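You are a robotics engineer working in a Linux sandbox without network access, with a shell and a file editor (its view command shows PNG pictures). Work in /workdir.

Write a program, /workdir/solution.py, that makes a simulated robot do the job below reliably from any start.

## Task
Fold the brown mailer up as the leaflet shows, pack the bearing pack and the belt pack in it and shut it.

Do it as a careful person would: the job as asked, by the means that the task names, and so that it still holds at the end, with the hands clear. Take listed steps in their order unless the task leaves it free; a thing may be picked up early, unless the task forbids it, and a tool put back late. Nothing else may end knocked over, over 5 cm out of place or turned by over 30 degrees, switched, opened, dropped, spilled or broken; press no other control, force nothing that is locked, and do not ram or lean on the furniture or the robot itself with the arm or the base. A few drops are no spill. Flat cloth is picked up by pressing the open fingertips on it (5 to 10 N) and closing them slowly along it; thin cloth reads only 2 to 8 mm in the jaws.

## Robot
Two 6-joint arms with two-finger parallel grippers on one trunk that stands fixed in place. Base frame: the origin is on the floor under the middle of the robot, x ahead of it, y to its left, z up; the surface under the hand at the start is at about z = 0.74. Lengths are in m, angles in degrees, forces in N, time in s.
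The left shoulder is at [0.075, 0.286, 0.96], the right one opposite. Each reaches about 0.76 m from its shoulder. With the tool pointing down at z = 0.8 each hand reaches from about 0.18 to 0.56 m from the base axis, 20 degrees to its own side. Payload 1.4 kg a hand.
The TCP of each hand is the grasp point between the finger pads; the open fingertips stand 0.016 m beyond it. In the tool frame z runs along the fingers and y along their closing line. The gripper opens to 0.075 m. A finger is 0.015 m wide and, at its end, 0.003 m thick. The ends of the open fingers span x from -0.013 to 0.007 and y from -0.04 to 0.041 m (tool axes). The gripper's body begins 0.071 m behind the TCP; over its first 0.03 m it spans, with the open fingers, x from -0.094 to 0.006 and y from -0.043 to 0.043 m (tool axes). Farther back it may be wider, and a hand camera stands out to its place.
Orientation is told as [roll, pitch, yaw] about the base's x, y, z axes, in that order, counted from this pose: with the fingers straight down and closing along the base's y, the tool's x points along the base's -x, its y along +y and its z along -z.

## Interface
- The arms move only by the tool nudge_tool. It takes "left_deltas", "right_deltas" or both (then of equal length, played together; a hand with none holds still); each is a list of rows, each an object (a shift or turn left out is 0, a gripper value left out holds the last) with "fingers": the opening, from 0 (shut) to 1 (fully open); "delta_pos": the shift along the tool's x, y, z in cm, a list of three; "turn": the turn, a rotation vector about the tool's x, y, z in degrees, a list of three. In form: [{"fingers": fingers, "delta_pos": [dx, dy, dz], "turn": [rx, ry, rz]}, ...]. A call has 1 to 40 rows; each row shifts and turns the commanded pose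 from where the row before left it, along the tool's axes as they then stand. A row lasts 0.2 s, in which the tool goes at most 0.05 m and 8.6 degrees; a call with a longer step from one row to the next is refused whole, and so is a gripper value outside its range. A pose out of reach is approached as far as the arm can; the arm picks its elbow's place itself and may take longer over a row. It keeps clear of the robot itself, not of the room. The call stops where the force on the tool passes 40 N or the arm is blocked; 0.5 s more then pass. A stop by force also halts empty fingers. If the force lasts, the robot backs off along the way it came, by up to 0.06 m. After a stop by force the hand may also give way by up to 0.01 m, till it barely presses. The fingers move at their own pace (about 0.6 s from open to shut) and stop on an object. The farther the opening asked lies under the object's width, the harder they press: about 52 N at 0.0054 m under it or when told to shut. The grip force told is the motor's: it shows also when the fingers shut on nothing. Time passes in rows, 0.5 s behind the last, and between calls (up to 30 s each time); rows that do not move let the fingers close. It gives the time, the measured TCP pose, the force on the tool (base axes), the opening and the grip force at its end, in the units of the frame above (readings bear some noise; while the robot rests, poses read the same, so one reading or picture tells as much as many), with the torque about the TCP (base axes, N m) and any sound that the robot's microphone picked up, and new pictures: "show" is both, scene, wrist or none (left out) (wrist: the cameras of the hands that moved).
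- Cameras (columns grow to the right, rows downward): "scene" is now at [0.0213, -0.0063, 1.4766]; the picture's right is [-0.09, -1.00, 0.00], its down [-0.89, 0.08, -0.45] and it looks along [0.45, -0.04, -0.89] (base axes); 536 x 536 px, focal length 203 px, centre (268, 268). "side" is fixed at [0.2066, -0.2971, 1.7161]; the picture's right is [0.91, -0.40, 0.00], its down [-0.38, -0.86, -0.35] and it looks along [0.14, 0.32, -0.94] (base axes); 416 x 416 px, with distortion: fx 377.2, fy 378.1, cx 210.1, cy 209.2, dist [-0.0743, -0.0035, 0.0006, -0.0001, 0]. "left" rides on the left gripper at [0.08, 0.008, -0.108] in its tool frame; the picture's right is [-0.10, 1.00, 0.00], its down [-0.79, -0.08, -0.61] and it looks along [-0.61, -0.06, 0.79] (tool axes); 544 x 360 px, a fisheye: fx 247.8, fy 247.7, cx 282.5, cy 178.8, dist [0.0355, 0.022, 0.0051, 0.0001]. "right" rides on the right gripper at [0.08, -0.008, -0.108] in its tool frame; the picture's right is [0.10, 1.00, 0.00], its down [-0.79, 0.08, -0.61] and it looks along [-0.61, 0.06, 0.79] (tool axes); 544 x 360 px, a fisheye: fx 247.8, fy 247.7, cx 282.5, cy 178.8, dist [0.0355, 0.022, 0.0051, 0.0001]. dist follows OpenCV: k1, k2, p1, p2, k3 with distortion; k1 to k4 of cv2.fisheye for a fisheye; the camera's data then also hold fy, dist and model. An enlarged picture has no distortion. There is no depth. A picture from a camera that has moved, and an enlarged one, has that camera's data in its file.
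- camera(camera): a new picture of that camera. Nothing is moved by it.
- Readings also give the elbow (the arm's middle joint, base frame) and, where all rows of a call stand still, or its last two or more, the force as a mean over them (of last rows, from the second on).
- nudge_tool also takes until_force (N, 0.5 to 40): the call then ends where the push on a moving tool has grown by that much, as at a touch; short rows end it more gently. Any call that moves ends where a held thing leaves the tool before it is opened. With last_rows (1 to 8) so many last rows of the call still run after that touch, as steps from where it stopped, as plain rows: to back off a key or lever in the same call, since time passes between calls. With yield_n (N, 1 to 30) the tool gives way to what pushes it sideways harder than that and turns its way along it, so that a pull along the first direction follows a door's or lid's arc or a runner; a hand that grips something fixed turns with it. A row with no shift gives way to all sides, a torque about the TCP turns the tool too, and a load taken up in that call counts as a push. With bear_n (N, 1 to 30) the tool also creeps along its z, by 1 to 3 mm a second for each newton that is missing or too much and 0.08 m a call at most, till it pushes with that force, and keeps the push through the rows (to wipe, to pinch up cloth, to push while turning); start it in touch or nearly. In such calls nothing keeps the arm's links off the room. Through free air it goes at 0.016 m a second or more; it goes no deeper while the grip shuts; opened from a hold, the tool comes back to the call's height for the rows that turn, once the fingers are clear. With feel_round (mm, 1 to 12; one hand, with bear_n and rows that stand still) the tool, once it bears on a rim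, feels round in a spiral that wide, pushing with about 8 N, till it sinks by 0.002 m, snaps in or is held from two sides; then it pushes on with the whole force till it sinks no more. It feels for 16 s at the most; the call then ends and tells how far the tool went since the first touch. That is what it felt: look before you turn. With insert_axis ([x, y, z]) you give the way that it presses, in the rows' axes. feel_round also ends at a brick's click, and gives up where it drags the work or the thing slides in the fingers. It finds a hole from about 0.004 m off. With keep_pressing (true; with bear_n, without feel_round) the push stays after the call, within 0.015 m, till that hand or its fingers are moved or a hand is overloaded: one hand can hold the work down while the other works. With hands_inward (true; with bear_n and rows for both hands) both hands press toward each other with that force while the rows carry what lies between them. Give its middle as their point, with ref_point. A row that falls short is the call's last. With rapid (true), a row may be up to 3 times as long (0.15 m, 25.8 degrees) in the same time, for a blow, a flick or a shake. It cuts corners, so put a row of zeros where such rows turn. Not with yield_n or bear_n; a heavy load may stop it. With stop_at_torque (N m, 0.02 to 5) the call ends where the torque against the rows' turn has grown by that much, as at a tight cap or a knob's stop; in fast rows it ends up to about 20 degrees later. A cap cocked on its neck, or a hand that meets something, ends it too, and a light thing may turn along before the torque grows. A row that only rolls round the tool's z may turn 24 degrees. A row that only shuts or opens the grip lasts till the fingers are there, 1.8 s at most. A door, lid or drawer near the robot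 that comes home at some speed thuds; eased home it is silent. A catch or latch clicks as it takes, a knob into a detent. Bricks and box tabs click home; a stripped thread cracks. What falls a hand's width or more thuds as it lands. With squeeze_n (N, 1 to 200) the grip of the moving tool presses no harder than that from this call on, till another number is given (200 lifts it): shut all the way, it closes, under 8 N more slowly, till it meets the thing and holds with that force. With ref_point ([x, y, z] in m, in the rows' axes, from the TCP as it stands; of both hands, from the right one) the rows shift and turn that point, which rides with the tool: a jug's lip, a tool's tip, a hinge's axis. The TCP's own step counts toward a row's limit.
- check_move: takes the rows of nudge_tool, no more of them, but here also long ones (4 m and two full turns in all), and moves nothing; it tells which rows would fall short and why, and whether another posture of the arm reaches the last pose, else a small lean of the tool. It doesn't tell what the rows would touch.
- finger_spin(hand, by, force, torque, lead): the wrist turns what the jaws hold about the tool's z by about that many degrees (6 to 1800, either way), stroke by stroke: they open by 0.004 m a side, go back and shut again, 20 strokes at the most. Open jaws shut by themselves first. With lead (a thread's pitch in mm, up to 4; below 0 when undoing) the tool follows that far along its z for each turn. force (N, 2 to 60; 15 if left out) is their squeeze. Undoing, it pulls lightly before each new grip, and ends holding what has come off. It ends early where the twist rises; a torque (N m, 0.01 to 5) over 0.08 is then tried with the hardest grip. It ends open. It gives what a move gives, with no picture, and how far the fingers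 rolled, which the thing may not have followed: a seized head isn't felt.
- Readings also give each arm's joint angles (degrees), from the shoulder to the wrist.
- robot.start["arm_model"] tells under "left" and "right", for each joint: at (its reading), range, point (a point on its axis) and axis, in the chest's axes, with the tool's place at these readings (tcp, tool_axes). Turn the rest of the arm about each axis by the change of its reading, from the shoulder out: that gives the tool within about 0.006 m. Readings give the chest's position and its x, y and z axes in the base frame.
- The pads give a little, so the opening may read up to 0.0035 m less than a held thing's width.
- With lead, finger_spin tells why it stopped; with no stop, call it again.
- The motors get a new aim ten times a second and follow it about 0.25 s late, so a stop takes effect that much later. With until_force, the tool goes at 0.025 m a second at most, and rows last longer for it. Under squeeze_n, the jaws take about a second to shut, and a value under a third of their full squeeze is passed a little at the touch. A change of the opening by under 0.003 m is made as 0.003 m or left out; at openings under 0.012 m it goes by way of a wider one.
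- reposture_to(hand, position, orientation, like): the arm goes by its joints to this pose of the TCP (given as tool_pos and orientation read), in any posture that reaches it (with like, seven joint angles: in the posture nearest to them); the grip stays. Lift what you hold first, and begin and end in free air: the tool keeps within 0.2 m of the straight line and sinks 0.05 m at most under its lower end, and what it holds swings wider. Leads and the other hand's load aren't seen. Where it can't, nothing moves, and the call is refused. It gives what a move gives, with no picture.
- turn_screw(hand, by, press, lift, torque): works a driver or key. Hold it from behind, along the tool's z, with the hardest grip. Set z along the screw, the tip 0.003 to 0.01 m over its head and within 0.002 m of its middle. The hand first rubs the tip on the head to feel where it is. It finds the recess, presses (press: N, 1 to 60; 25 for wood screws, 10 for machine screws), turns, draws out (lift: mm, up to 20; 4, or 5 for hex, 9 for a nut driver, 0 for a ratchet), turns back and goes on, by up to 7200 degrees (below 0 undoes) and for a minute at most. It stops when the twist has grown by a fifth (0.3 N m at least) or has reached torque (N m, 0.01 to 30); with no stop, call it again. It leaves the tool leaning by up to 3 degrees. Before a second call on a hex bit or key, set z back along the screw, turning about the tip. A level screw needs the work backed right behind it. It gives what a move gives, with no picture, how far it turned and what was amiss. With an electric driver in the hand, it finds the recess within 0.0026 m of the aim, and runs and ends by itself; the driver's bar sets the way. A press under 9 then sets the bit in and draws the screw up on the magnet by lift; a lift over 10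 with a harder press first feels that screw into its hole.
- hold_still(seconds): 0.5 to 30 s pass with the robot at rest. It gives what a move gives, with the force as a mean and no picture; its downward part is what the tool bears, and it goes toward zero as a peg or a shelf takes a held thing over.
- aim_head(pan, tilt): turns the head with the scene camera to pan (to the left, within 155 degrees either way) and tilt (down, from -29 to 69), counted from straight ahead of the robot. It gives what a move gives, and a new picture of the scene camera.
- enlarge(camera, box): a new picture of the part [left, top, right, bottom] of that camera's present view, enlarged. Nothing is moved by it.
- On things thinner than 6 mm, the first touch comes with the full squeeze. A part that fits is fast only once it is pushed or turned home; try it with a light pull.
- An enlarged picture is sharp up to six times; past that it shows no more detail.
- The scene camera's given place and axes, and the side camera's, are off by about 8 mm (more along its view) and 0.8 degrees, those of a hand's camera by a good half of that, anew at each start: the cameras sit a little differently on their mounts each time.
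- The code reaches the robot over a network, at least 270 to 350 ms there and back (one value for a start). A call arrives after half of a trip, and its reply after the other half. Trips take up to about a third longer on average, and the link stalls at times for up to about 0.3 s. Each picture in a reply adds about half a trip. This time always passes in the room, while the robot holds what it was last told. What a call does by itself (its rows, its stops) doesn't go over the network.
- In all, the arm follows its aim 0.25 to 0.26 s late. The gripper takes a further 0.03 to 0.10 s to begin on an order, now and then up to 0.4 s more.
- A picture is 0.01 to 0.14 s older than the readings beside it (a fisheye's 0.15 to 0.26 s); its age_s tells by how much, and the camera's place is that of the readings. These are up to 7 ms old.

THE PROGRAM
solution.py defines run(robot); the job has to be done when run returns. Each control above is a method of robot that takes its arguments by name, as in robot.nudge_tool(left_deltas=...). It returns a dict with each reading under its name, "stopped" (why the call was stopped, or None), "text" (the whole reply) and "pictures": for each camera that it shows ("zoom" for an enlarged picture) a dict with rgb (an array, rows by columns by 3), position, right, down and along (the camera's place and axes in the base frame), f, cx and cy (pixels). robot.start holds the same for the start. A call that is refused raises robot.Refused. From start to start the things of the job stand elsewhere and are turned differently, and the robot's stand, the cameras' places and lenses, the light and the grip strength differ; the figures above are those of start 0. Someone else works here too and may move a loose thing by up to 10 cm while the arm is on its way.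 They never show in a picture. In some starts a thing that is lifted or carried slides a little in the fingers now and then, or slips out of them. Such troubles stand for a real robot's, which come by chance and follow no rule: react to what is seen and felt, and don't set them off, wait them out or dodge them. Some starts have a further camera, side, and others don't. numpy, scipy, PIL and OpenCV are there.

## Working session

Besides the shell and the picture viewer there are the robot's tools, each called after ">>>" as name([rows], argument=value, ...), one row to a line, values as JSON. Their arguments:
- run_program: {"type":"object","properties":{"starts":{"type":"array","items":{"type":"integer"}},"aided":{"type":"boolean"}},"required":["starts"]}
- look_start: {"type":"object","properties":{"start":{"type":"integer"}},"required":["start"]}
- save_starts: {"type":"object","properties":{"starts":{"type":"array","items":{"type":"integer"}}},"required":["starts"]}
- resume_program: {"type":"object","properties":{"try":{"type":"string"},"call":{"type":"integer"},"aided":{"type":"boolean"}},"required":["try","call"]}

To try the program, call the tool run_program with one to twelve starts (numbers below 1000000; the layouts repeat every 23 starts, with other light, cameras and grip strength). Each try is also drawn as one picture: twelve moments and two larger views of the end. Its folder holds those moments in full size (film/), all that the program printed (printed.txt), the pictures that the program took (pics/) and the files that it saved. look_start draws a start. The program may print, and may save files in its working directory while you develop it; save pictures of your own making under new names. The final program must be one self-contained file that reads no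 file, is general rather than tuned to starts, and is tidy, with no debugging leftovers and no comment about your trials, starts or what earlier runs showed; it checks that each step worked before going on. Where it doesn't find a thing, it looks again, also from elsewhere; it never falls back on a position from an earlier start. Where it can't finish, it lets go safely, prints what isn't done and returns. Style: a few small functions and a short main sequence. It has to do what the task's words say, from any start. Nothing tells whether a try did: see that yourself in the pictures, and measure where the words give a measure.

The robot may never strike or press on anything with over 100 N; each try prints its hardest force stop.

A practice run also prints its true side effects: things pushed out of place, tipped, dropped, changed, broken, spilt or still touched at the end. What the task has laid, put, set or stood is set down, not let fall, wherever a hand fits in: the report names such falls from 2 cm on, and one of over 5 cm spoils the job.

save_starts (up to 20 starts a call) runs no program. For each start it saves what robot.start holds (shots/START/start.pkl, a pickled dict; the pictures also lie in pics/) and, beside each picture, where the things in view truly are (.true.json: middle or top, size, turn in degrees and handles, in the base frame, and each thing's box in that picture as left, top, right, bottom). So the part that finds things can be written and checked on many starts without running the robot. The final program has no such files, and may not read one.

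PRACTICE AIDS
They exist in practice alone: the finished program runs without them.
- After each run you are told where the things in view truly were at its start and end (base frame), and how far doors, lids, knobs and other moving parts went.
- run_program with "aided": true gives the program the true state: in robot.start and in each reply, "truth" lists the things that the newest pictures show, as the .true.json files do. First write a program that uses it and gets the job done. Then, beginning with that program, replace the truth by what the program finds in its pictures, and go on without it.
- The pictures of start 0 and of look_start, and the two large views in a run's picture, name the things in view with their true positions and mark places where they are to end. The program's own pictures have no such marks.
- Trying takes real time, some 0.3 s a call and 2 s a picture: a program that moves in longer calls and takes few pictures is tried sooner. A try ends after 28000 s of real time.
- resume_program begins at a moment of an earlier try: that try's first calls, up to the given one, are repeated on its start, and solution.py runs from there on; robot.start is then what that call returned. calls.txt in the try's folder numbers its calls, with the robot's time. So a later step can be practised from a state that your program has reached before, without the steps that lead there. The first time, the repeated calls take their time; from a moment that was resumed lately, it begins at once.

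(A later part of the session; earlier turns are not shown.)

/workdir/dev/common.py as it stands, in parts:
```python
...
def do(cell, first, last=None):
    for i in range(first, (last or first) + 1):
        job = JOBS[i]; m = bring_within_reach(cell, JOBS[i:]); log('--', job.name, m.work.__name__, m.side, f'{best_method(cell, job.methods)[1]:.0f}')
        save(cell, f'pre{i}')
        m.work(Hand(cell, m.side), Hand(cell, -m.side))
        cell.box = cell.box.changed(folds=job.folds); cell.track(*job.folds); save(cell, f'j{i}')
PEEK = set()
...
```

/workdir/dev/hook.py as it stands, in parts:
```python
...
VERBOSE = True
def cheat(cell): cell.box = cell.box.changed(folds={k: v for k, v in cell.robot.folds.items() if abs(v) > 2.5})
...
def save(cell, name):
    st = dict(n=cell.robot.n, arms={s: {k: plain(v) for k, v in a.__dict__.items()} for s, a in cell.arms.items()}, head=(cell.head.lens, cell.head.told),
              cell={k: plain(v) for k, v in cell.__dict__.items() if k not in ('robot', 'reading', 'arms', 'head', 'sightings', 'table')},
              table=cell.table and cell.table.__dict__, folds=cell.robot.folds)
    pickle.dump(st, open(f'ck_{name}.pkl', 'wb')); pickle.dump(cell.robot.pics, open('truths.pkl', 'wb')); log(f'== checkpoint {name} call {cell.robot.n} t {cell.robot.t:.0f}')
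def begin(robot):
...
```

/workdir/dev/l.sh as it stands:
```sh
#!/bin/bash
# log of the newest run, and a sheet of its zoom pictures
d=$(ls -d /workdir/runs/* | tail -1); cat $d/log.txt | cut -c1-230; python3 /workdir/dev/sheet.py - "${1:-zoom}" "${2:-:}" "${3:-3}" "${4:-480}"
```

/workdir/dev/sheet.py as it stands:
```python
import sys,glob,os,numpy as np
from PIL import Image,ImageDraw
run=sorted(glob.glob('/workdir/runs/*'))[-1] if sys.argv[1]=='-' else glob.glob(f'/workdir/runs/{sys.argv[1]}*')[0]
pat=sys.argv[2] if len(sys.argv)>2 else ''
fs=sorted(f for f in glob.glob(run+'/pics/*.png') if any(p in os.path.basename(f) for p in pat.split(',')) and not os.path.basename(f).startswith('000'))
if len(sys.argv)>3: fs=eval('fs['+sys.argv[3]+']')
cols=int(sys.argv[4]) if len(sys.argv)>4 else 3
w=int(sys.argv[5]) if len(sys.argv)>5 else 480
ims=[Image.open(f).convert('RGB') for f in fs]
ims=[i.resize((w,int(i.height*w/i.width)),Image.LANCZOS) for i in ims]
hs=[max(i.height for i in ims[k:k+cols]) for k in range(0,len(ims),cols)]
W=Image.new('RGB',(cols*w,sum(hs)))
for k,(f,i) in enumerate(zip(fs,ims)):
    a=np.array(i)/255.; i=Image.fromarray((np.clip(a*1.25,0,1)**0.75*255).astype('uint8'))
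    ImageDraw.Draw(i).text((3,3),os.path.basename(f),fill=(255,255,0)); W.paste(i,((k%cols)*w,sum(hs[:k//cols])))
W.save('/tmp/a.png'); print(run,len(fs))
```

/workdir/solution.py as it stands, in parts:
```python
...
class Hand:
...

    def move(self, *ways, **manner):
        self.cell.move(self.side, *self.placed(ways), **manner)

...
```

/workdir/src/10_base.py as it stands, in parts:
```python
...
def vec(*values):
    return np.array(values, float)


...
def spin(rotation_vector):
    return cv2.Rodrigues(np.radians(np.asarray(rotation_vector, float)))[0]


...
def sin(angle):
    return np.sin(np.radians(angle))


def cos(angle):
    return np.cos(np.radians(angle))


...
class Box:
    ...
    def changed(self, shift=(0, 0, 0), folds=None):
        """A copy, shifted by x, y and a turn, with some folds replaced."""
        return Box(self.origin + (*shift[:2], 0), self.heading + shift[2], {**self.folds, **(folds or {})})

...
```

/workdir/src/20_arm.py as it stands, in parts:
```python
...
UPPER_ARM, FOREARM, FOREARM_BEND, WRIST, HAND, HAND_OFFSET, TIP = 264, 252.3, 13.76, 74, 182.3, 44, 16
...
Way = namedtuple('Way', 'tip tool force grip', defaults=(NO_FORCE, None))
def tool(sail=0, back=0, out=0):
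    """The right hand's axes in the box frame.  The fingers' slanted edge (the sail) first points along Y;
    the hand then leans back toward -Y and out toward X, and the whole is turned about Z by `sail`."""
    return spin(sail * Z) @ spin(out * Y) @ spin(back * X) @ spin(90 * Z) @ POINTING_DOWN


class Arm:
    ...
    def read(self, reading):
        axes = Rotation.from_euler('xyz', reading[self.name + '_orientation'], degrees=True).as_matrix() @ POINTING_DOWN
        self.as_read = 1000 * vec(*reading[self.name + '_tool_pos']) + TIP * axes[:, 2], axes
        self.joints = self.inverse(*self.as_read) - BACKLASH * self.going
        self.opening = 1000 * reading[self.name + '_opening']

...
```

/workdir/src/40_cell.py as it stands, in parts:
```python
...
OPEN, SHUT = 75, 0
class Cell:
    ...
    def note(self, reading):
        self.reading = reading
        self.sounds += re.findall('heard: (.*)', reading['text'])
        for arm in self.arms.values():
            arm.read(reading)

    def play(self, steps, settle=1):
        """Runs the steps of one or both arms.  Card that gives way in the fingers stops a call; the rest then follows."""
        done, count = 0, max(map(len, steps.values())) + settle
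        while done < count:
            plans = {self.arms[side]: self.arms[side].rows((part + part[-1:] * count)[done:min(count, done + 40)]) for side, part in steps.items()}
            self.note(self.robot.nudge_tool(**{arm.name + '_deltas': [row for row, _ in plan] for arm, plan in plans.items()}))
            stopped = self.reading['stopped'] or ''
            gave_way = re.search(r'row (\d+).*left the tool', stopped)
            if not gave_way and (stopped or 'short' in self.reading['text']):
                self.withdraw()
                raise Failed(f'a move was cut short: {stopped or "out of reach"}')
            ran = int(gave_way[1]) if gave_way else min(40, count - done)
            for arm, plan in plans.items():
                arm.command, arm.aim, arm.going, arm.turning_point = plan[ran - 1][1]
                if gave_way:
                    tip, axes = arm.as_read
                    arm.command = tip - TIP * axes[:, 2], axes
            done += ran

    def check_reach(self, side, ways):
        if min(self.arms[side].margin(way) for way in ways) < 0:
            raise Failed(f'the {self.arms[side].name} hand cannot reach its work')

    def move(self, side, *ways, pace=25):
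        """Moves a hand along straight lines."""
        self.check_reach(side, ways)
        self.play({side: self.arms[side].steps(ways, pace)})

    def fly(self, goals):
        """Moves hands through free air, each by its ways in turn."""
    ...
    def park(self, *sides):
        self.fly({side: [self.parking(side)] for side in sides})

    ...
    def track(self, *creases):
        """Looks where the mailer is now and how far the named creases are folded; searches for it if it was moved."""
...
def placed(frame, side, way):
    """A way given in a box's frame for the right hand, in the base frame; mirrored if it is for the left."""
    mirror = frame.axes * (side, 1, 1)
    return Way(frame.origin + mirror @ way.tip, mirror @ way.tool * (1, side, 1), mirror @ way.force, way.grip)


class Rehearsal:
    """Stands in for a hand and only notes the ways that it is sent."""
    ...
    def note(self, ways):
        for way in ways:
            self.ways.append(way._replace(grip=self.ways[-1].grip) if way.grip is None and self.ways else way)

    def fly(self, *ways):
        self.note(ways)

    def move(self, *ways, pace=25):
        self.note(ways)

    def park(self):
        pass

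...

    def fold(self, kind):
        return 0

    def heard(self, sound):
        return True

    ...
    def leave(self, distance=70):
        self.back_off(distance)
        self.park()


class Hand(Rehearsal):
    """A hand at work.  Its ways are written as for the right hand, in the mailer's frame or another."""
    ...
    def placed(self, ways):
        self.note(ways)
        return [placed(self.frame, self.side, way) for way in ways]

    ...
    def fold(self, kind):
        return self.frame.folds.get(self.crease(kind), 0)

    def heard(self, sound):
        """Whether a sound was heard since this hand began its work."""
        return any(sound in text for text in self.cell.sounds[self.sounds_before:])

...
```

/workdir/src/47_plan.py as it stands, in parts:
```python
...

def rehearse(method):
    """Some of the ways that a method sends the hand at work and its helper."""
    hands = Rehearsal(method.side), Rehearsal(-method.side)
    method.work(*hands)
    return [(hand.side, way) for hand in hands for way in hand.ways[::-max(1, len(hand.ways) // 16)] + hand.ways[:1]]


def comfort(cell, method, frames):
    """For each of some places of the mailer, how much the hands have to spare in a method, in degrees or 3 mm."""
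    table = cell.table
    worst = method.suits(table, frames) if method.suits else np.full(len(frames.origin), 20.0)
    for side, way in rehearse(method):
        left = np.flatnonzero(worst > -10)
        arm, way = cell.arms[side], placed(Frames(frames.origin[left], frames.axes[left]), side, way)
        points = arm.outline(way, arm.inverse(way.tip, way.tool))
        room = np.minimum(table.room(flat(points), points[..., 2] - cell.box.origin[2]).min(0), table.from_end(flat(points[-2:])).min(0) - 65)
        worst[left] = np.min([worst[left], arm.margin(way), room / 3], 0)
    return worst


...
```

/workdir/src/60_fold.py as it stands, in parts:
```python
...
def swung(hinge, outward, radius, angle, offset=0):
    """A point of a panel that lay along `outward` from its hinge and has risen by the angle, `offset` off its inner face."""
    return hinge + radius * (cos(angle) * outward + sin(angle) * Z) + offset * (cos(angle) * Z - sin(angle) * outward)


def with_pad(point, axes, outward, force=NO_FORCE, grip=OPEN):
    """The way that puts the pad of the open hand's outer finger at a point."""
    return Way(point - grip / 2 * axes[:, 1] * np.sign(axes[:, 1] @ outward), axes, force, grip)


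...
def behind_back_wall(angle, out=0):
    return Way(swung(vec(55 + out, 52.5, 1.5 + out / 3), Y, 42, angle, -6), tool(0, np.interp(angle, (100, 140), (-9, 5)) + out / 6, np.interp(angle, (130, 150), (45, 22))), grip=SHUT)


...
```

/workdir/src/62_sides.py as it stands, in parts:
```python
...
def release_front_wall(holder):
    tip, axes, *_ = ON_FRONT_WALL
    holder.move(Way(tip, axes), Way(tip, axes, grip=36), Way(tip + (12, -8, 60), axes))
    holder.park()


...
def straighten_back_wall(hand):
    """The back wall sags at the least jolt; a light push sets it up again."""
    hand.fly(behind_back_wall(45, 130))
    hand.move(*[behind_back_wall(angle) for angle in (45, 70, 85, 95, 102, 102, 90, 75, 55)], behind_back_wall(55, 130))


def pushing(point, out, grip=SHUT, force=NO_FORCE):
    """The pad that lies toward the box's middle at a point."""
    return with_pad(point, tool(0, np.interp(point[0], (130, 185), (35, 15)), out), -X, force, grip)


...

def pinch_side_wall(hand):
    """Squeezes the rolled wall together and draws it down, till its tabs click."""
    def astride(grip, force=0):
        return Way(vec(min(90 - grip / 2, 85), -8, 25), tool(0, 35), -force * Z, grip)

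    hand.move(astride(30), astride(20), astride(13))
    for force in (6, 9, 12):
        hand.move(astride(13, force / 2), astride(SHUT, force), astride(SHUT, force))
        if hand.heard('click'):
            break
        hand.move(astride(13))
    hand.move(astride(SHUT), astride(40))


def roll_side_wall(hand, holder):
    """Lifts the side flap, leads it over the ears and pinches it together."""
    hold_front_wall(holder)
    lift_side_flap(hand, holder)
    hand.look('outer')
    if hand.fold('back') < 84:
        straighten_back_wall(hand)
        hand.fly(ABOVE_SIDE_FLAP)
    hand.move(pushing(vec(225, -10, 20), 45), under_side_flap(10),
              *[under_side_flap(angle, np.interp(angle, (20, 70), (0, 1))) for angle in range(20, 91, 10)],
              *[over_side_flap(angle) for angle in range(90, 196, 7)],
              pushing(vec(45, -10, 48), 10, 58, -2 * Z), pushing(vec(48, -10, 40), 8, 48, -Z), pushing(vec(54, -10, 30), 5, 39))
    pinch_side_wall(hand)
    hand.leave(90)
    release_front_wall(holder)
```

View /tmp/a.png

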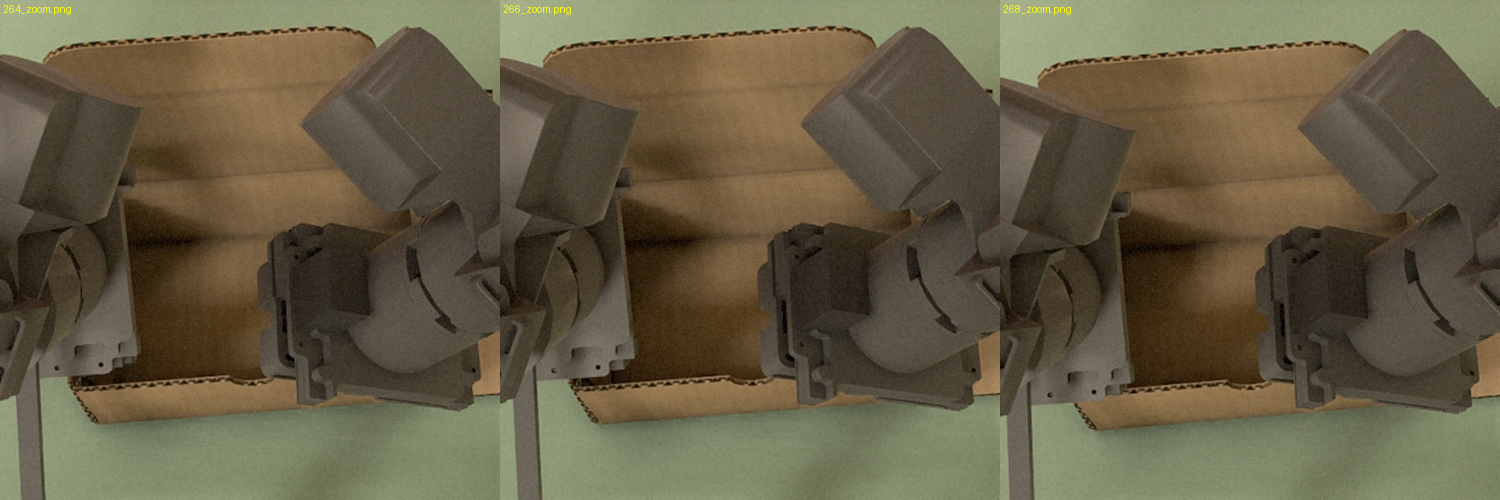

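```bash
cd /workdir; python3 - <<'EOF'
import re
p='src/47_plan.py'; s=open(p).read()
a=s.index('def rehearse'); b=s.index('def comfort')
s=s[:a]+'''def rehearse(method):
    """The ways that a method sends the hand at work and its helper, but for those that are near others."""
    hands, chosen = (Rehearsal(method.side), Rehearsal(-method.side)), []
    method.work(*hands)
    for hand in hands:
        marks = np.array([way.tip + vec([0, 0, 0], [0, 0, -HAND], [100, 0, -128]) @ way.tool.T for way in hand.ways])
        apart = np.full(len(marks), np.inf)
        while apart.max(initial=0) > 35:
            chosen.append((hand.side, hand.ways[apart.argmax()]))
            apart = np.minimum(apart, np.linalg.norm(marks - marks[apart.argmax()], axis=2).max(1))
    return chosen


'''+s[b:]
open(p,'w').write(s)
p='src/40_cell.py'; s=open(p).read()
s=s.replace('''    def move(self, side, *ways, pace=25):
        """Moves a hand along straight lines."""
        self.check_reach(side, ways)
        self.play({side: self.arms[side].steps(ways, pace)})
''','''    def move(self, side, *ways, pace=25, braced=False):
        """Moves a hand along straight lines.  If braced, the other hand pushes back as hard as this one pushes."""
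        self.check_reach(side, ways)
        steps = {side: self.arms[side].steps(ways, pace)}
        if braced:
            steps[-side] = [self.arms[-side].aim._replace(force=step.force * (-1, -1, 0)) for step in steps[side]]
        self.play(steps)
''')
s=s.replace('''    def move(self, *ways, pace=25):
        self.note(ways)''','''    def move(self, *ways, **manner):
        self.note(ways)''')
s=s.replace('''    def move(self, *ways, pace=25):
        self.cell.move(self.side, *self.placed(ways), pace=pace)''','''    def move(self, *ways, **manner):
        self.cell.move(self.side, *self.placed(ways), **manner)''')
s=s.replace('''    def fold(self, kind):
        return 0
''','''    def fold(self, kind):
        return {'back': 83, 'lid': 10}.get(kind, 0)
''')
open(p,'w').write(s)
p='src/62_sides.py'; s=open(p).read()
s=s.replace("behind_back_wall(45, 130))\n    hand.move(*[behind_back_wall(angle) for angle in (45, 70, 85, 95, 102, 102, 90, 75, 55)], behind_back_wall(55, 130))","behind_back_wall(45, 110))\n    hand.move(*[behind_back_wall(angle) for angle in (45, 70, 85, 95, 102, 102, 90, 75, 55)], behind_back_wall(55, 110))")
open(p,'w').write(s)
EOF
cat > src/65_lid.py <<'EOF'
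# ---------------------------------------------------------------- the lid

LID_LENGTH = 101.7
FROM_THE_SIDE = tool(-90, -65)


def lid_lean(hand):
    """How far the lid leans forward from upright."""
    return hand.fold('back') + hand.fold('lid') - 90


def at_lid(hand, way, lean=None):
    """A way that is given from the hinge of an upright lid, for the lid as it leans."""
    turn = spin((lid_lean(hand) if lean is None else lean) * X)
    return Way(swung(vec(0, 52.5, 1.5), Y, 58, hand.fold('back')) + turn @ way.tip, turn @ way.tool, turn @ way.force, way.grip)


def astride_lid(hand, reach, grip):
    return at_lid(hand, Way(vec(reach, 0, 60), FROM_THE_SIDE, grip=grip))


def hold_lid(hand):
    """Pinches the lid from the side.  A wing that stands up is pressed flat on it."""
    hand.fly(astride_lid(hand, 190, 60))
    hand.move(astride_lid(hand, 52, 60), astride_lid(hand, 52, SHUT))


def release_lid(hand):
    hand.move(astride_lid(hand, 52, 60), astride_lid(hand, 190, 60))
    hand.park()


def fold_tuck(hand, holder, over=150):
    def behind(angle, force=0, out=0):
        along, push = cos(angle) * Z - sin(angle) * Y, -sin(angle) * Z - cos(angle) * Y
        return at_lid(hand, Way(vec(35 + out, 0, LID_LENGTH) + 36 * along - 4 * push,
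                                tool(90, 58, np.interp(angle, (0, 90, 150), (0, -10, -30))), force * push, SHUT))

    hold_lid(holder)
    hand.fly(behind(-35, 0, 130))
    hand.move(behind(-35), *[behind(angle, np.interp(angle, (0, 30), (0, 2.5))) for angle in np.linspace(-35, over, 20)], braced=True)
    hand.move(*[behind(angle) for angle in np.linspace(over, 45, 8)], behind(45, 0, 130), braced=True)
    hand.park()
    release_lid(holder)


def fold_wing(hand, holder):
    """Sweeps the wing round with the near finger, till the two fingers can pinch it flat on the lid."""
    def behind(angle, force=0, out=0):
        along, push = cos(angle) * X - sin(angle) * Y, -sin(angle) * X - cos(angle) * Y
        return at_lid(hand, with_pad(vec(77 + out, 0, 60) + 32 * along - 4 * push, FROM_THE_SIDE, -Y, force * push, 60))

    hold_lid(holder)
    hand.fly(behind(-30, 0, 80))
    hand.move(behind(-30), *[behind(angle, np.interp(angle, (0, 30), (0, 1.8))) for angle in range(-20, 101, 10)],
              astride_lid(hand, 50, 60)._replace(force=-1.2 * X), astride_lid(hand, 52, SHUT), braced=True)
    release_lid(hand)
    release_lid(holder)


def shut_lid(hand, helper):
    """One fingertip leads the lid down while the other bends the tuck flap in, till that is past the front wall."""
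    def over_corner(lean, grip=38, clear=(0, 0, 0), force=0):
        axes = tool(90, 20, np.interp(lean, (0, 25, 68, 90), (5, 15, 15, 60)))
        return at_lid(hand, with_pad(vec(10, 2, 82) + clear, axes, Y, -force * Y, grip), lean)

    start = lid_lean(hand)
    hand.fly(over_corner(start, clear=(60, 10, 50)))
    hand.move(over_corner(start, clear=(0, 10, 40)), over_corner(start, clear=(0, 10, 0)), pace=15)
    hand.move(*[over_corner(lean, force=1) for lean in np.linspace(start, 68, 12)], pace=15)
    hand.move(over_corner(68, OPEN, force=1), *[over_corner(lean, OPEN, force=np.interp(lean, (68, 95), (1, 8))) for lean in np.linspace(68, 95, 6)], pace=15)
    hand.leave()
EOF
cat > dev/x.py <<'EOF'
def run(robot):
    cell = begin(robot); cheat(cell); cell.track()
    global VERBOSE; VERBOSE = False
    PEEK.add('pinch_side_wall'); do(cell, 8); do(cell, 7)
EOF
python3 dev/mk.py dev/x.py 058 j6; cat /tmp/ld.py; sed -n 1,127p src/45_table.py
```

```text
resume 058_start0 call 179
dry run: worst margin 4 ('left', array([-70., -47.,  80.])) lowest body [25, 'right', array([188., -20.,   7.])]
import os,pickle,time,glob,json,sys; os.chdir('/tmp')
for f in sorted(glob.glob('/workdir/src/*.py')): exec(compile(open(f).read(),f,'exec'))
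np.set_printoptions(precision=1,suppress=True,linewidth=200)
def loadviews(f):
    out=[]
    for lens,eye,axes,r,b,l in pickle.load(open(f,'rb')):
        v=View.__new__(View); v.lens,v.eye,v.axes=lens,eye,axes; v.red,v.blue,v.light=(x.astype('float32') for x in (r,b,l)); out.append(v)
    return out
# ---------------------------------------------------------------- the table, and dragging the mailer about on it
# Places on the table are complex numbers here.

def flat(points):
    return points[..., 0] + 1j * points[..., 1]


def raised(place, height):
    return vec(place.real, place.imag, height)


class Table:
    """The table's front edge and right end, and the room on it."""

    def __init__(self, views, box):
        green = np.any([is_table(*from_above(view, box.origin[2])) for view in views], 0).astype('uint8')
        _, labels, stats, _ = cv2.connectedComponentsWithStats(cv2.morphologyEx(green, cv2.MORPH_OPEN, np.ones((5, 5))))
        top = labels == 1 + stats[1:, cv2.CC_STAT_AREA].argmax()
        hull = flat(cv2.convexHull(GRID[top].astype('float32'))[:, 0].astype(float))
        sides = np.roll(hull, -1) - hull
        inward = 1j * sides / abs(sides)
        front = (abs(sides) * ((hull / inward).real > 0)).argmax()
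        self.inward, self.edge = inward[front], (hull[front] / inward[front]).real - CELL / 2
        self.end = np.percentile((flat(GRID[top]) / self.inward).imag, 0.3)
        under_card = np.isfinite(box.first_hit(box.origin + 1e5 * Z, np.c_[GRID.reshape(-1, 2), np.zeros(top.size)]))
        self.free = top | (self.depth(flat(GRID)) < 8) | (cv2.dilate(under_card.reshape(top.shape).astype('uint8'), np.ones((7, 7))) > 0)
        self.clear(0, 0)

    def depth(self, places):
        """How far behind the front edge."""
        return (places / self.inward).real - self.edge

    def from_end(self, places):
        """How far to the left of the right end, where a wall stands."""
        return (places / self.inward).imag - self.end

    def clear(self, place, radius):
        self.free |= abs(flat(GRID) - place) < radius
        outside, inside = (cv2.distanceTransform(mask.astype('uint8'), cv2.DIST_L2, 5) for mask in (self.free, ~self.free))
        self.distances = CELL * (outside - inside)

    def room(self, places, height=0):
        """How far it is to the nearest thing that is not to be moved; such things are low, or lean away."""
        index = [np.clip(((part - first) / CELL + 0.5).astype(int), 0, size - 1)
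                 for part, first, size in zip((places.real, places.imag), GRID[0, 0], GRID.shape)]
        return np.minimum(self.distances[tuple(index)] + 0.25 * height, self.from_end(places))


GYRATION, DRAG_FORCE, CARD_FRICTION = 150, 6, 0.35
DRAG_SPOTS = np.array([complex(x, y) for x in range(-180, 181, 30) for y in range(-30, 31, 30) if abs(x) != 90] +
                      [complex(x, y) for x in range(-60, 61, 30) for y in (-85, 80, 125, 155, 185)])


def footprint(box):
    """Points of the mailer's outline seen from above, from its centre of mass."""
    hull = cv2.convexHull(box.local(box.edges()[0])[:, :2].astype('float32'))[:, 0]
    return flat(border(cv2.approxPolyDP(hull, 3, True)[:, 0].astype(float), 22)[0] - box.middle())


def centre_and_turn(box):
    return flat(box.point(box.middle())), flat(box.axes[:, 0])


def room_for(cell, places):
    return np.min([cell.table.room(places)] + [abs(places - flat(pack.origin)) - 40 for pack in cell.packs.values()], 0)


def way_to_go(centre, turn, goal):
    """About how far the mailer has yet to be dragged; turning it also shifts it."""
    goal_centre, goal_turn = centre_and_turn(goal)
    shift, swing = abs(centre - goal_centre), 125 * abs(np.angle(turn / goal_turn))
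    return np.maximum(shift, swing) + 0.3 * (shift + swing)


def plan_stroke(cell, goal):
    """The best stroke of one fingertip, behind which the card trails: the hand, the tip's path and the mailer after it."""
    table, box = cell.table, cell.box
    centre, turn = centre_and_turn(box)
    spots = DRAG_SPOTS[(DRAG_SPOTS.imag < 40) | (box.folds.get('back', 0) < 5)]
    lever = (spots - flat(box.middle()))[:, None, None]
    pull, length = np.exp(1j * np.radians(np.arange(0, 360, 15)))[:, None], np.r_[0:320:10]
    rate = (pull * lever.conj()).imag / (abs(lever) ** 2 + GYRATION ** 2) + 1e-9
    turns = turn * np.exp(1j * rate * length)
    centres = centre + (pull - 1j * rate * lever) * (turns - turn) / (1j * rate)
    tips = centres + turns * lever
    rooms = np.min([room_for(cell, centres + turns * point) for point in footprint(box)], 0)
    safe = ((rooms >= min(14, rooms[0, 0, 0] - 3)) & (table.depth(centres) > min(60, table.depth(centre) - 3))
            & (table.depth(tips) > 12) & (table.from_end(tips) > 90) & (tips.real > 205))
    costs = []
    for side in SIDES:
        reach = tips - flat(cell.arms[side].shoulder)
        fine = safe & (abs(reach) > 220) & (abs(reach) < 620) & (table.room(tips + 60 * reach / abs(reach)) > 25)
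        costs.append(np.where(np.cumprod(fine, -1), way_to_go(centres, turns, goal) + 0.03 * length + 0.01 * abs(reach), np.inf))
    hand, spot, way, end = np.unravel_index(np.argmin(costs), np.shape(costs))
    if end == 0:
        raise Failed('there is no room to move the mailer')
    after = box.changed((0, 0, np.degrees(np.angle(turns[spot, way, end] / turn))))
    after.origin += raised(centres[spot, way, end] - centre_and_turn(after)[0], 0)
    return SIDES[hand], tips[spot, way, :end + 1], after


def reaching(arm, point, force=NO_FORCE):
    """A way to a point with the sail away from the shoulder, leaning back as far as the distance needs."""
    reach = (point - arm.shoulder)[:2]
    return Way(point, spin((bearing(*reach) - 90) * Z) @ tool(0, np.interp(np.linalg.norm(reach), (430, 630), (0, 38))), force, SHUT)


def drag(cell, side, path):
    """Presses a fingertip on the card and draws it along the path."""
    arm = cell.arms[side]
    points = [raised(place, cell.box.origin[2] + CARD) for place in (*path, 1.6 * path[-1] - 0.6 * path[-2])]
    cell.fly({side: [reaching(arm, points[0] + 45 * Z)]})
    cell.move(side, *[reaching(arm, points[0] + height * Z, -force * Z) for height, force in ((10, 0), (0, 0), (0, 0), (0, DRAG_FORCE))], pace=12)
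    offset = (arm.pose()[0] - points[0]) * (1, 1, 0)
    cell.move(side, *[reaching(arm, b + offset, DRAG_FORCE * (CARD_FRICTION * unit(b - a) - Z)) for a, b in zip(points, points[1:])],
              reaching(arm, points[-1] + offset, DRAG_FORCE * (CARD_FRICTION * unit(points[-1] - points[-2]) - Z)),
              reaching(arm, points[-1] + offset), reaching(arm, points[-1] + offset + 45 * Z), pace=15)
    cell.park(side)


def drag_toward(cell, goal):
    side, path, after = plan_stroke(cell, goal)
    drag(cell, side, path)
    cell.box = after
    cell.track()
```

>>> resume_program(try="058_start0", call=179, aided=true)

```text
start 0: the program ran to its end; ended at 656 s after 72 calls; force stops 0; side effects: none; picture: runs/060_start0/film.png
truly, at the start (base frame, m): brown mailer middle [0.391, -0.078, 0.741], turned -73.0 degrees; bearing pack middle [0.341, 0.198, 0.748], turned -30.0 degrees; brown mailer inside top [0.395, -0.077, 0.743], turned -73.0 degrees; belt pack middle [0.318, -0.303, 0.748], turned -83.0 degrees; brown mailer right front ear middle [0.347, -0.205, 0.741], turned to -0.0 degrees (shut 90.0, open 0.0); brown mailer left front ear middle [0.283, 0.001, 0.741], turned to -0.0 degrees (shut 90.0, open 0.0); brown mailer left inner wall middle [0.337, 0.095, 0.741], turned to 0.0 degrees (shut 90.0, open 0.0); brown mailer left wall top middle [0.347, 0.065, 0.741], turned to 0.0 degrees (shut 90.0, open 0.0); brown mailer right outer wall middle [0.426, -0.19, 0.741], turned to -0.0 degrees (shut 90.0, open 0.0); brown mailer right wall top middle [0.436, -0.221, 0.741], turned to 0.0 degrees (shut 90.0, open 0.0); brown mailer left outer wall middle [0.356, 0.034, 0.741], turned to -0.0 degrees (shut 90.0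, open 0.0); brown mailer front wall middle [0.314, -0.102, 0.741], turned to 0.0 degrees (shut 90.0, open 0.0); brown mailer right inner wall middle [0.445, -0.252, 0.741], turned to 0.0 degrees (shut 90.0, open 0.0); brown mailer left back ear middle [0.436, 0.049, 0.741], turned to 0.0 degrees (shut 90.0, open 0.0); brown mailer right back ear middle [0.5, -0.157, 0.741], turned to 0.0 degrees (shut 90.0, open 0.0); brown mailer back wall middle [0.469, -0.054, 0.741], turned to -0.0 degrees (shut 90.0, open 0.0)
truly, at the end (base frame, m): brown mailer middle [0.398, 0.095, 0.741], turned -93.0 degrees; bearing pack middle [0.301, 0.347, 0.748], turned 11.0 degrees; brown mailer inside top [0.402, 0.095, 0.743], turned -93.0 degrees; belt pack middle [0.671, -0.308, 0.748], turned -1.0 degrees; brown mailer left wall top middle [0.405, 0.22, 0.789], turned to 50.5 degrees (shut 90.0, open 0.0); brown mailer left inner wall middle [0.403, 0.192, 0.8], turned to 65.2 degrees (shut 90.0, open 0.0); brown mailer left front ear middle [0.37, 0.184, 0.771], turned to 84.7 degrees (shut 90.0, open 0.0); brown mailer left outer wall middle [0.404, 0.202, 0.764], turned to 49.7 degrees (shut 90.0, open 0.0); brown mailer left lid wing middle [0.466, 0.189, 0.85], turned to 0.1 degrees (shut 90.0, open 0.0); silicone sock middle [0.323, 0.498, 0.75], turned -90.0 degrees; brown mailer front wall middle [0.342, 0.098, 0.77], turned to 84.3 degrees (shut 90.0, open 0.0); brown mailer left back ear middle [0.439, 0.18, 0.773], turned to 82.7 degrees (shut 90.0, open 0.0); brown mailer right inner wall middle [0.387, -0.086, 0.743], turned to 0.5 degrees (shut 90.0, open 0.0); brown mailer tuck flap middle [0.458, 0.091, 0.925], turned to 0.5 degrees (shut 90.0, open 0.0);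 brown mailer lid middle [0.46, 0.091, 0.849], turned to 13.6 degrees (shut 90.0, open 0.0); brown mailer right wall top middle [0.389, -0.055, 0.742], turned to 0.0 degrees (shut 90.0, open 0.0)
truly, parts that move: brown mailer right front ear turns from 90 (shut) to 0 (open) degrees: -0 at the start, -35.3 to 159.7 on the way, 66.1 at the end; brown mailer left front ear turns from 90 (shut) to 0 (open) degrees: -0 at the start, -35.3 to 160.8 on the way, 84.7 at the end; brown mailer left inner wall turns from 90 (shut) to 0 (open) degrees: 0 at the start, 0 to 112.4 on the way, 65.2 at the end; brown mailer left wall top turns from 90 (shut) to 0 (open) degrees: 0 at the start, -0.1 to 94.3 on the way, 50.5 at the end; brown mailer right outer wall turns from 90 (shut) to 0 (open) degrees: -0 at the start, -0 to 1.1 on the way, 0.8 at the end; brown mailer right wall top turns from 90 (shut) to 0 (open) degrees: 0 at the start, -0.7 to 0 on the way, 0 at the end; brown mailer left outer wall turns from 90 (shut) to 0 (open) degrees: -0 at the start, -0 to 90 on the way, 49.7 at the end; brown mailer front wall turns from 90 (shut) to 0 (open) degrees: 0 at the start, 0 to 86.4 on the way, 84.3 at the end
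```

```bash
cd /workdir; dev/l.sh zoom -12: 4 400
```

```text
  [180] TRUE [0.377, 0.076, 0.741] 1.0 tilt 0 front=84 lid=13 backEL=83 frontEL=85
  seen [378.7  70.1 740.3] 0.5 
-- roll a side wall in roll_side_wall -1 4
== checkpoint pre8 call 180 t 0
  [184] TRUE [0.373, 0.076, 0.742] 1.0 tilt 0 back=70 backER=80 frontER=84
  seen [375.   70.7 740.3] 0.8 
  [190] TRUE [0.38, 0.07, 0.742] 0.0 tilt 0 back=70
  seen [381.4  64.2 740.3] -0.5 outerL=34
  !! 196 stopped in row 4 (left hand): the held thing left the tool; the commanded pose is now the measured one ['stopped in row 4 (left hand): the held thing left the tool; the commanded pose is now the measured one']
  [197] TRUE [0.38, 0.071, 0.741] 0.0 tilt 0 back=85 backEL=89 frontEL=89 innerL=107 outerL=90 rimL=70
  [199] TRUE [0.38, 0.071, 0.742] 0.0 tilt 0 back=85 innerL=112 rimL=68
  [201] TRUE [0.379, 0.072, 0.742] 0.0 tilt 0 back=85 innerL=108 rimL=70
  [203] TRUE back=85 innerL=110
  [205] TRUE [0.377, 0.073, 0.741] 0.0 tilt 0 back=85 innerL=106
  [207] TRUE [0.377, 0.073, 0.742] 0.0 tilt 0 back=85 innerL=112 rimL=68
  [209] TRUE back=85 innerL=106 rimL=70
  [211] TRUE [0.379, 0.072, 0.742] 0.0 tilt 0 back=84 innerL=81 outerL=88 rimL=65
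  [216] TRUE [0.393, 0.088, 0.741] -2.0 tilt 0 front=80 backEL=83 frontEL=85 innerL=64 outerL=51 rimL=50
  seen [394.8  82.4 740.3] -2.3 back=80 front=80 backEL=65 outerL=51 rimL=65 innerL=55
== checkpoint j8 call 216 t 572
-- roll a side wall in roll_side_wall 1 9
== checkpoint pre7 call 216 t 572
  [220] TRUE [0.392, 0.093, 0.742] -2.0 tilt 0 back=78 front=86
  seen [394.3  87.1 740.3] -2.3 front=87
  [226] TRUE [0.394, 0.094, 0.742] -2.0 tilt 0 back=78
  seen [396.   88.3 740.3] -2.3 outerR=1
  [232] TRUE back=78
  [234] TRUE back=78
  [236] TRUE [0.395, 0.094, 0.742] -2.0 tilt 0 back=78
  [238] TRUE back=78
  [240] TRUE back=78
  [242] TRUE back=78 frontER=78
  [244] TRUE back=78 frontER=66
  [246] TRUE back=78
  [251] TRUE [0.398, 0.095, 0.741] -3.0 tilt 0 front=84
  seen [399.5  88.6 740.3] -4.0 frontER=68 rimL=68 outerR=3 rimR=-23 innerR=23
== checkpoint j7 call 251 t 655
/workdir/runs/060_start0 12
```

View /tmp/a.png

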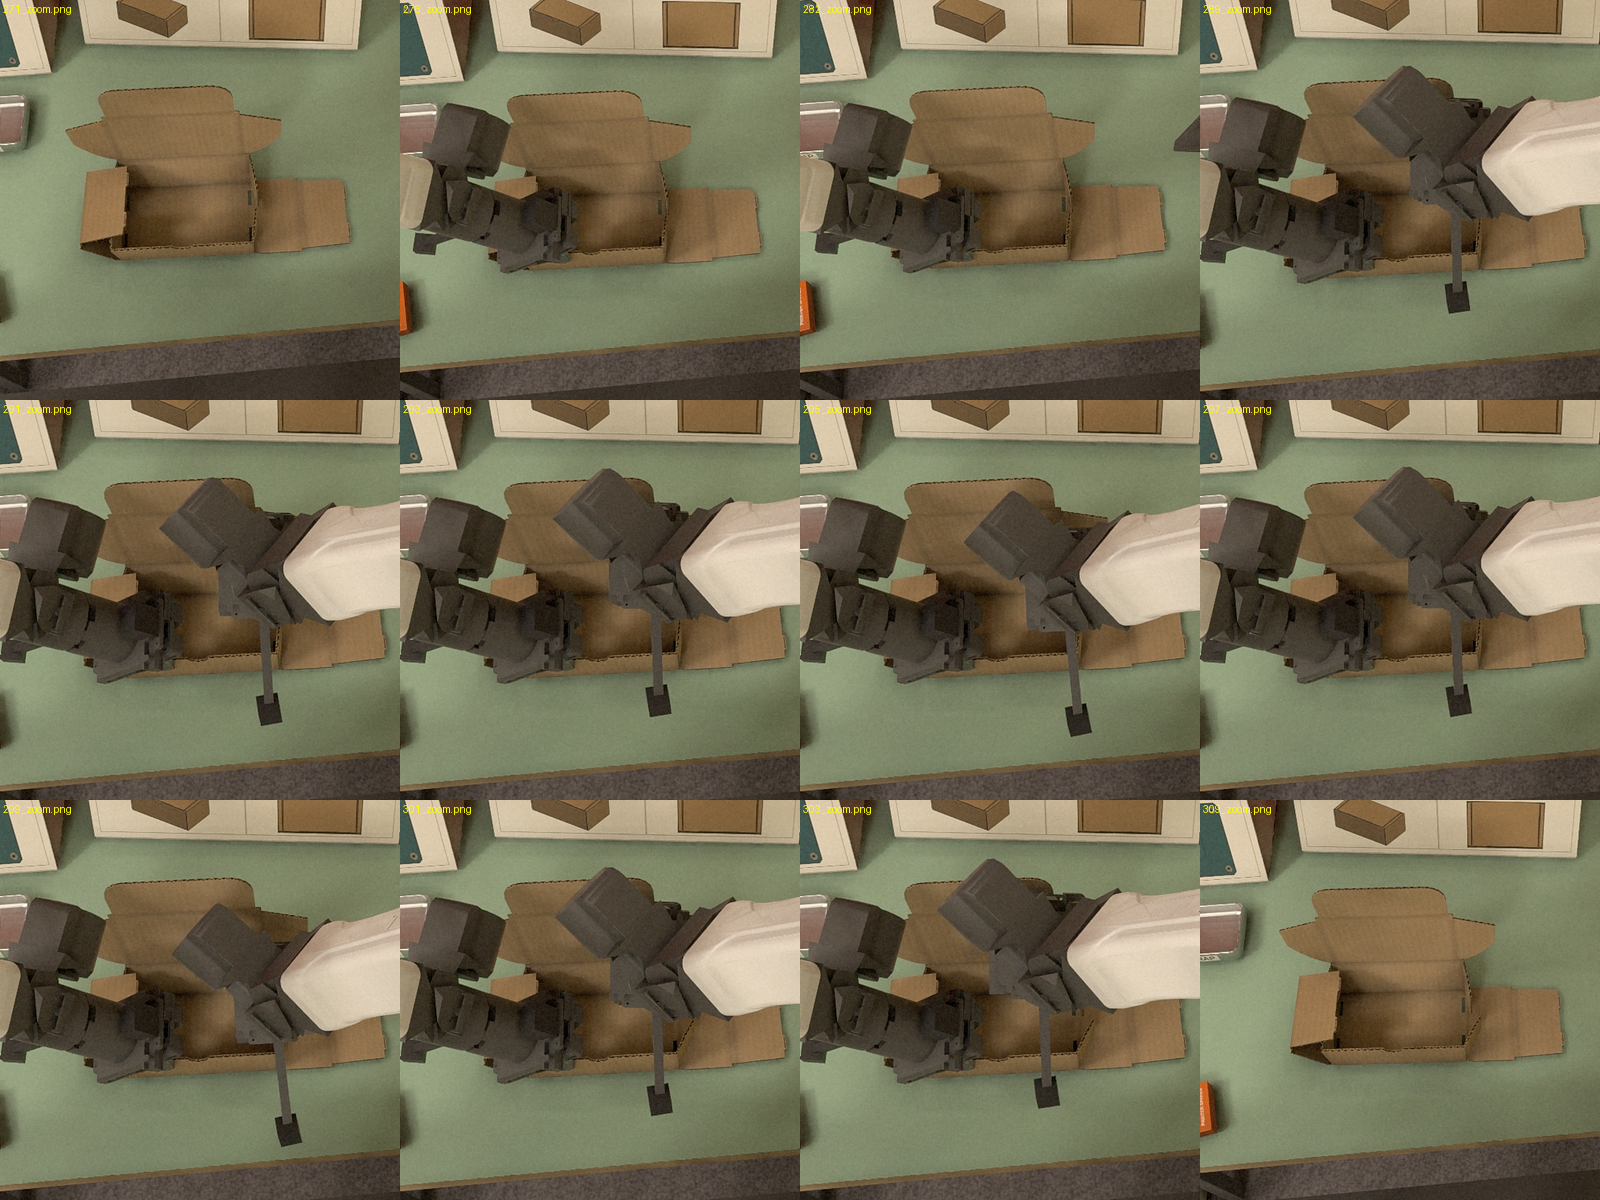

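```bash
cd /workdir; python3 - <<'EOF'
p='src/40_cell.py'; s=open(p).read()
s=s.replace("def play(self, steps, settle=1):","def play(self, steps, settle=1, **options):")
s=s.replace("for arm, plan in plans.items()}))\n","for arm, plan in plans.items()}, **options))\n")
s=s.replace("def move(self, side, *ways, pace=25, braced=False):","def move(self, side, *ways, pace=25, braced=False, **options):")
s=s.replace("for step in steps[side]]\n        self.play(steps)","for step in steps[side]]\n        self.play(steps, **options)")
open(p,'w').write(s)
p='src/62_sides.py'; s=open(p).read()
a=s.index('def pinch_side_wall'); b=s.index('def roll_side_wall')
s=s[:a]+'''def pinch_side_wall(hand):
    """Squeezes the rolled wall lightly and strokes it down, till its tabs click."""
    def astride(height, grip, force=0):
        return Way(vec(min(90 - grip / 2, 85), -4, height), tool(0, 35), -force * Z, grip)

    hand.move(astride(27, 30), astride(24, 20), astride(22, 13))
    for squeeze in (6, 10, 15):
        hand.move(*[astride(22, SHUT)] * 4, squeeze_n=squeeze)
        hand.move(astride(22, SHUT, 0.6 * squeeze), astride(10, SHUT, 0.6 * squeeze), astride(10, SHUT, 0.6 * squeeze), pace=4)
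        hand.move(astride(12, SHUT), astride(12, 22), squeeze_n=200)
        if hand.heard('click'):
            break
        hand.move(astride(30, 22), astride(30, 13))
    hand.move(astride(20, 36))


'''+s[b:]
open(p,'w').write(s)
EOF
cat > dev/x.py <<'EOF'
def run(robot):
    cell = begin(robot); cheat(cell)
    PEEK.add('pinch_side_wall'); PEEK.add('lift_side_flap')
    hand, holder = Hand(cell, -1), Hand(cell, 1)
    hand.ways.append(pushing(vec(54, -10, 30), 5, 39))
    pinch_side_wall(hand); hand.leave(90); release_front_wall(holder)
    cell.box = cell.box.changed(folds=JOBS[8].folds); cell.track(); save(cell, 'j8')
    if hand.heard('click'): do(cell, 7)
EOF
python3 dev/mk.py dev/x.py 058 loose
```

```text
resume 058_start0 call 204
dry run: worst margin 6 ('left', array([-72., -43.,  75.])) lowest body [41, 'left', array([-85.,  -4.,  10.])]
```

>>> resume_program(try="058_start0", call=204, aided=true)

```text
start 0: the program ran to its end; ended at 683 s after 79 calls; force stops 0; side effects: none; picture: runs/061_start0/film.png
truly, at the start (base frame, m): brown mailer middle [0.391, -0.078, 0.741], turned -73.0 degrees; bearing pack middle [0.341, 0.198, 0.748], turned -30.0 degrees; brown mailer inside top [0.395, -0.077, 0.743], turned -73.0 degrees; belt pack middle [0.318, -0.303, 0.748], turned -83.0 degrees; brown mailer right front ear middle [0.347, -0.205, 0.741], turned to -0.0 degrees (shut 90.0, open 0.0); brown mailer left front ear middle [0.283, 0.001, 0.741], turned to -0.0 degrees (shut 90.0, open 0.0); brown mailer left inner wall middle [0.337, 0.095, 0.741], turned to 0.0 degrees (shut 90.0, open 0.0); brown mailer left wall top middle [0.347, 0.065, 0.741], turned to 0.0 degrees (shut 90.0, open 0.0); brown mailer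 right outer wall middle [0.426, -0.19, 0.741], turned to -0.0 degrees (shut 90.0, open 0.0); brown mailer right wall top middle [0.436, -0.221, 0.741], turned to 0.0 degrees (shut 90.0, open 0.0); brown mailer left outer wall middle [0.356, 0.034, 0.741], turned to -0.0 degrees (shut 90.0, open 0.0); brown mailer front wall middle [0.314, -0.102, 0.741], turned to 0.0 degrees (shut 90.0, open 0.0); brown mailer right inner wall middle [0.445, -0.252, 0.741], turned to 0.0 degrees (shut 90.0, open 0.0); brown mailer left back ear middle [0.436, 0.049, 0.741], turned to 0.0 degrees (shut 90.0, open 0.0); brown mailer right back ear middle [0.5, -0.157, 0.741], turned to 0.0 degrees (shut 90.0, open 0.0); brown mailer back wall middle [0.469, -0.054, 0.741], turned to -0.0 degrees (shut 90.0, open 0.0)
truly, at the end (base frame, m): brown mailer middle [0.388, 0.074, 0.741], turned -88.0 degrees; bearing pack middle [0.301, 0.347, 0.748], turned 11.0 degrees; brown mailer inside top [0.392, 0.074, 0.743], turned -88.0 degrees; belt pack middle [0.671, -0.308, 0.748], turned -1.0 degrees; brown mailer left lid wing middle [0.428, 0.174, 0.85], turned to 0.1 degrees (shut 90.0, open 0.0); brown mailer left wall top middle [0.385, 0.159, 0.8], turned to 80.8 degrees (shut 90.0, open 0.0); brown mailer left front ear middle [0.355, 0.158, 0.769], turned to 89.5 degrees (shut 90.0, open 0.0); brown mailer left outer wall middle [0.385, 0.162, 0.771], turned to 89.6 degrees (shut 90.0, open 0.0); brown mailer left inner wall middle [0.385, 0.155, 0.772], turned to 98.4 degrees (shut 90.0, open 0.0); brown mailer left back ear middle [0.415, 0.16, 0.77], turned to 89.4 degrees (shut 90.0, open 0.0); brown mailer tuck flap middle [0.416, 0.075, 0.924], turned to 0.5 degrees (shut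 90.0, open 0.0); silicone sock middle [0.323, 0.498, 0.75], turned -90.0 degrees; brown mailer front wall middle [0.336, 0.072, 0.77], turned to 89.7 degrees (shut 90.0, open 0.0); brown mailer lid middle [0.432, 0.075, 0.849], turned to 13.4 degrees (shut 90.0, open 0.0); brown mailer right wall top middle [0.393, -0.051, 0.79], turned to 33.5 degrees (shut 90.0, open 0.0); brown mailer right inner wall middle [0.392, -0.026, 0.806], turned to 69.8 degrees (shut 90.0, open 0.0)
truly, parts that move: brown mailer right front ear turns from 90 (shut) to 0 (open) degrees: -0 at the start, -0 to 90 on the way, 86.2 at the end; brown mailer left front ear turns from 90 (shut) to 0 (open) degrees: -0 at the start, -0 to 90.5 on the way, 89.5 at the end; brown mailer left inner wall turns from 90 (shut) to 0 (open) degrees: 0 at the start, 0 to 110.7 on the way, 98.4 at the end; brown mailer left wall top turns from 90 (shut) to 0 (open) degrees: 0 at the start, -0.1 to 95.1 on the way, 80.8 at the end; brown mailer right outer wall turns from 90 (shut) to 0 (open) degrees: -0 at the start, -0 to 90.5 on the way, 51.7 at the end; brown mailer right wall top turns from 90 (shut) to 0 (open) degrees: 0 at the start, -0.6 to 60.6 on the way, 33.5 at the end; brown mailer left outer wall turns from 90 (shut) to 0 (open) degrees: -0 at the start, -0 to 90.4 on the way, 89.6 at the end; brown mailer front wall turns from 90 (shut) to 0 (open) degrees: 0 at the start, 0 to 91.5 on the way, 89.7 at the end
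```

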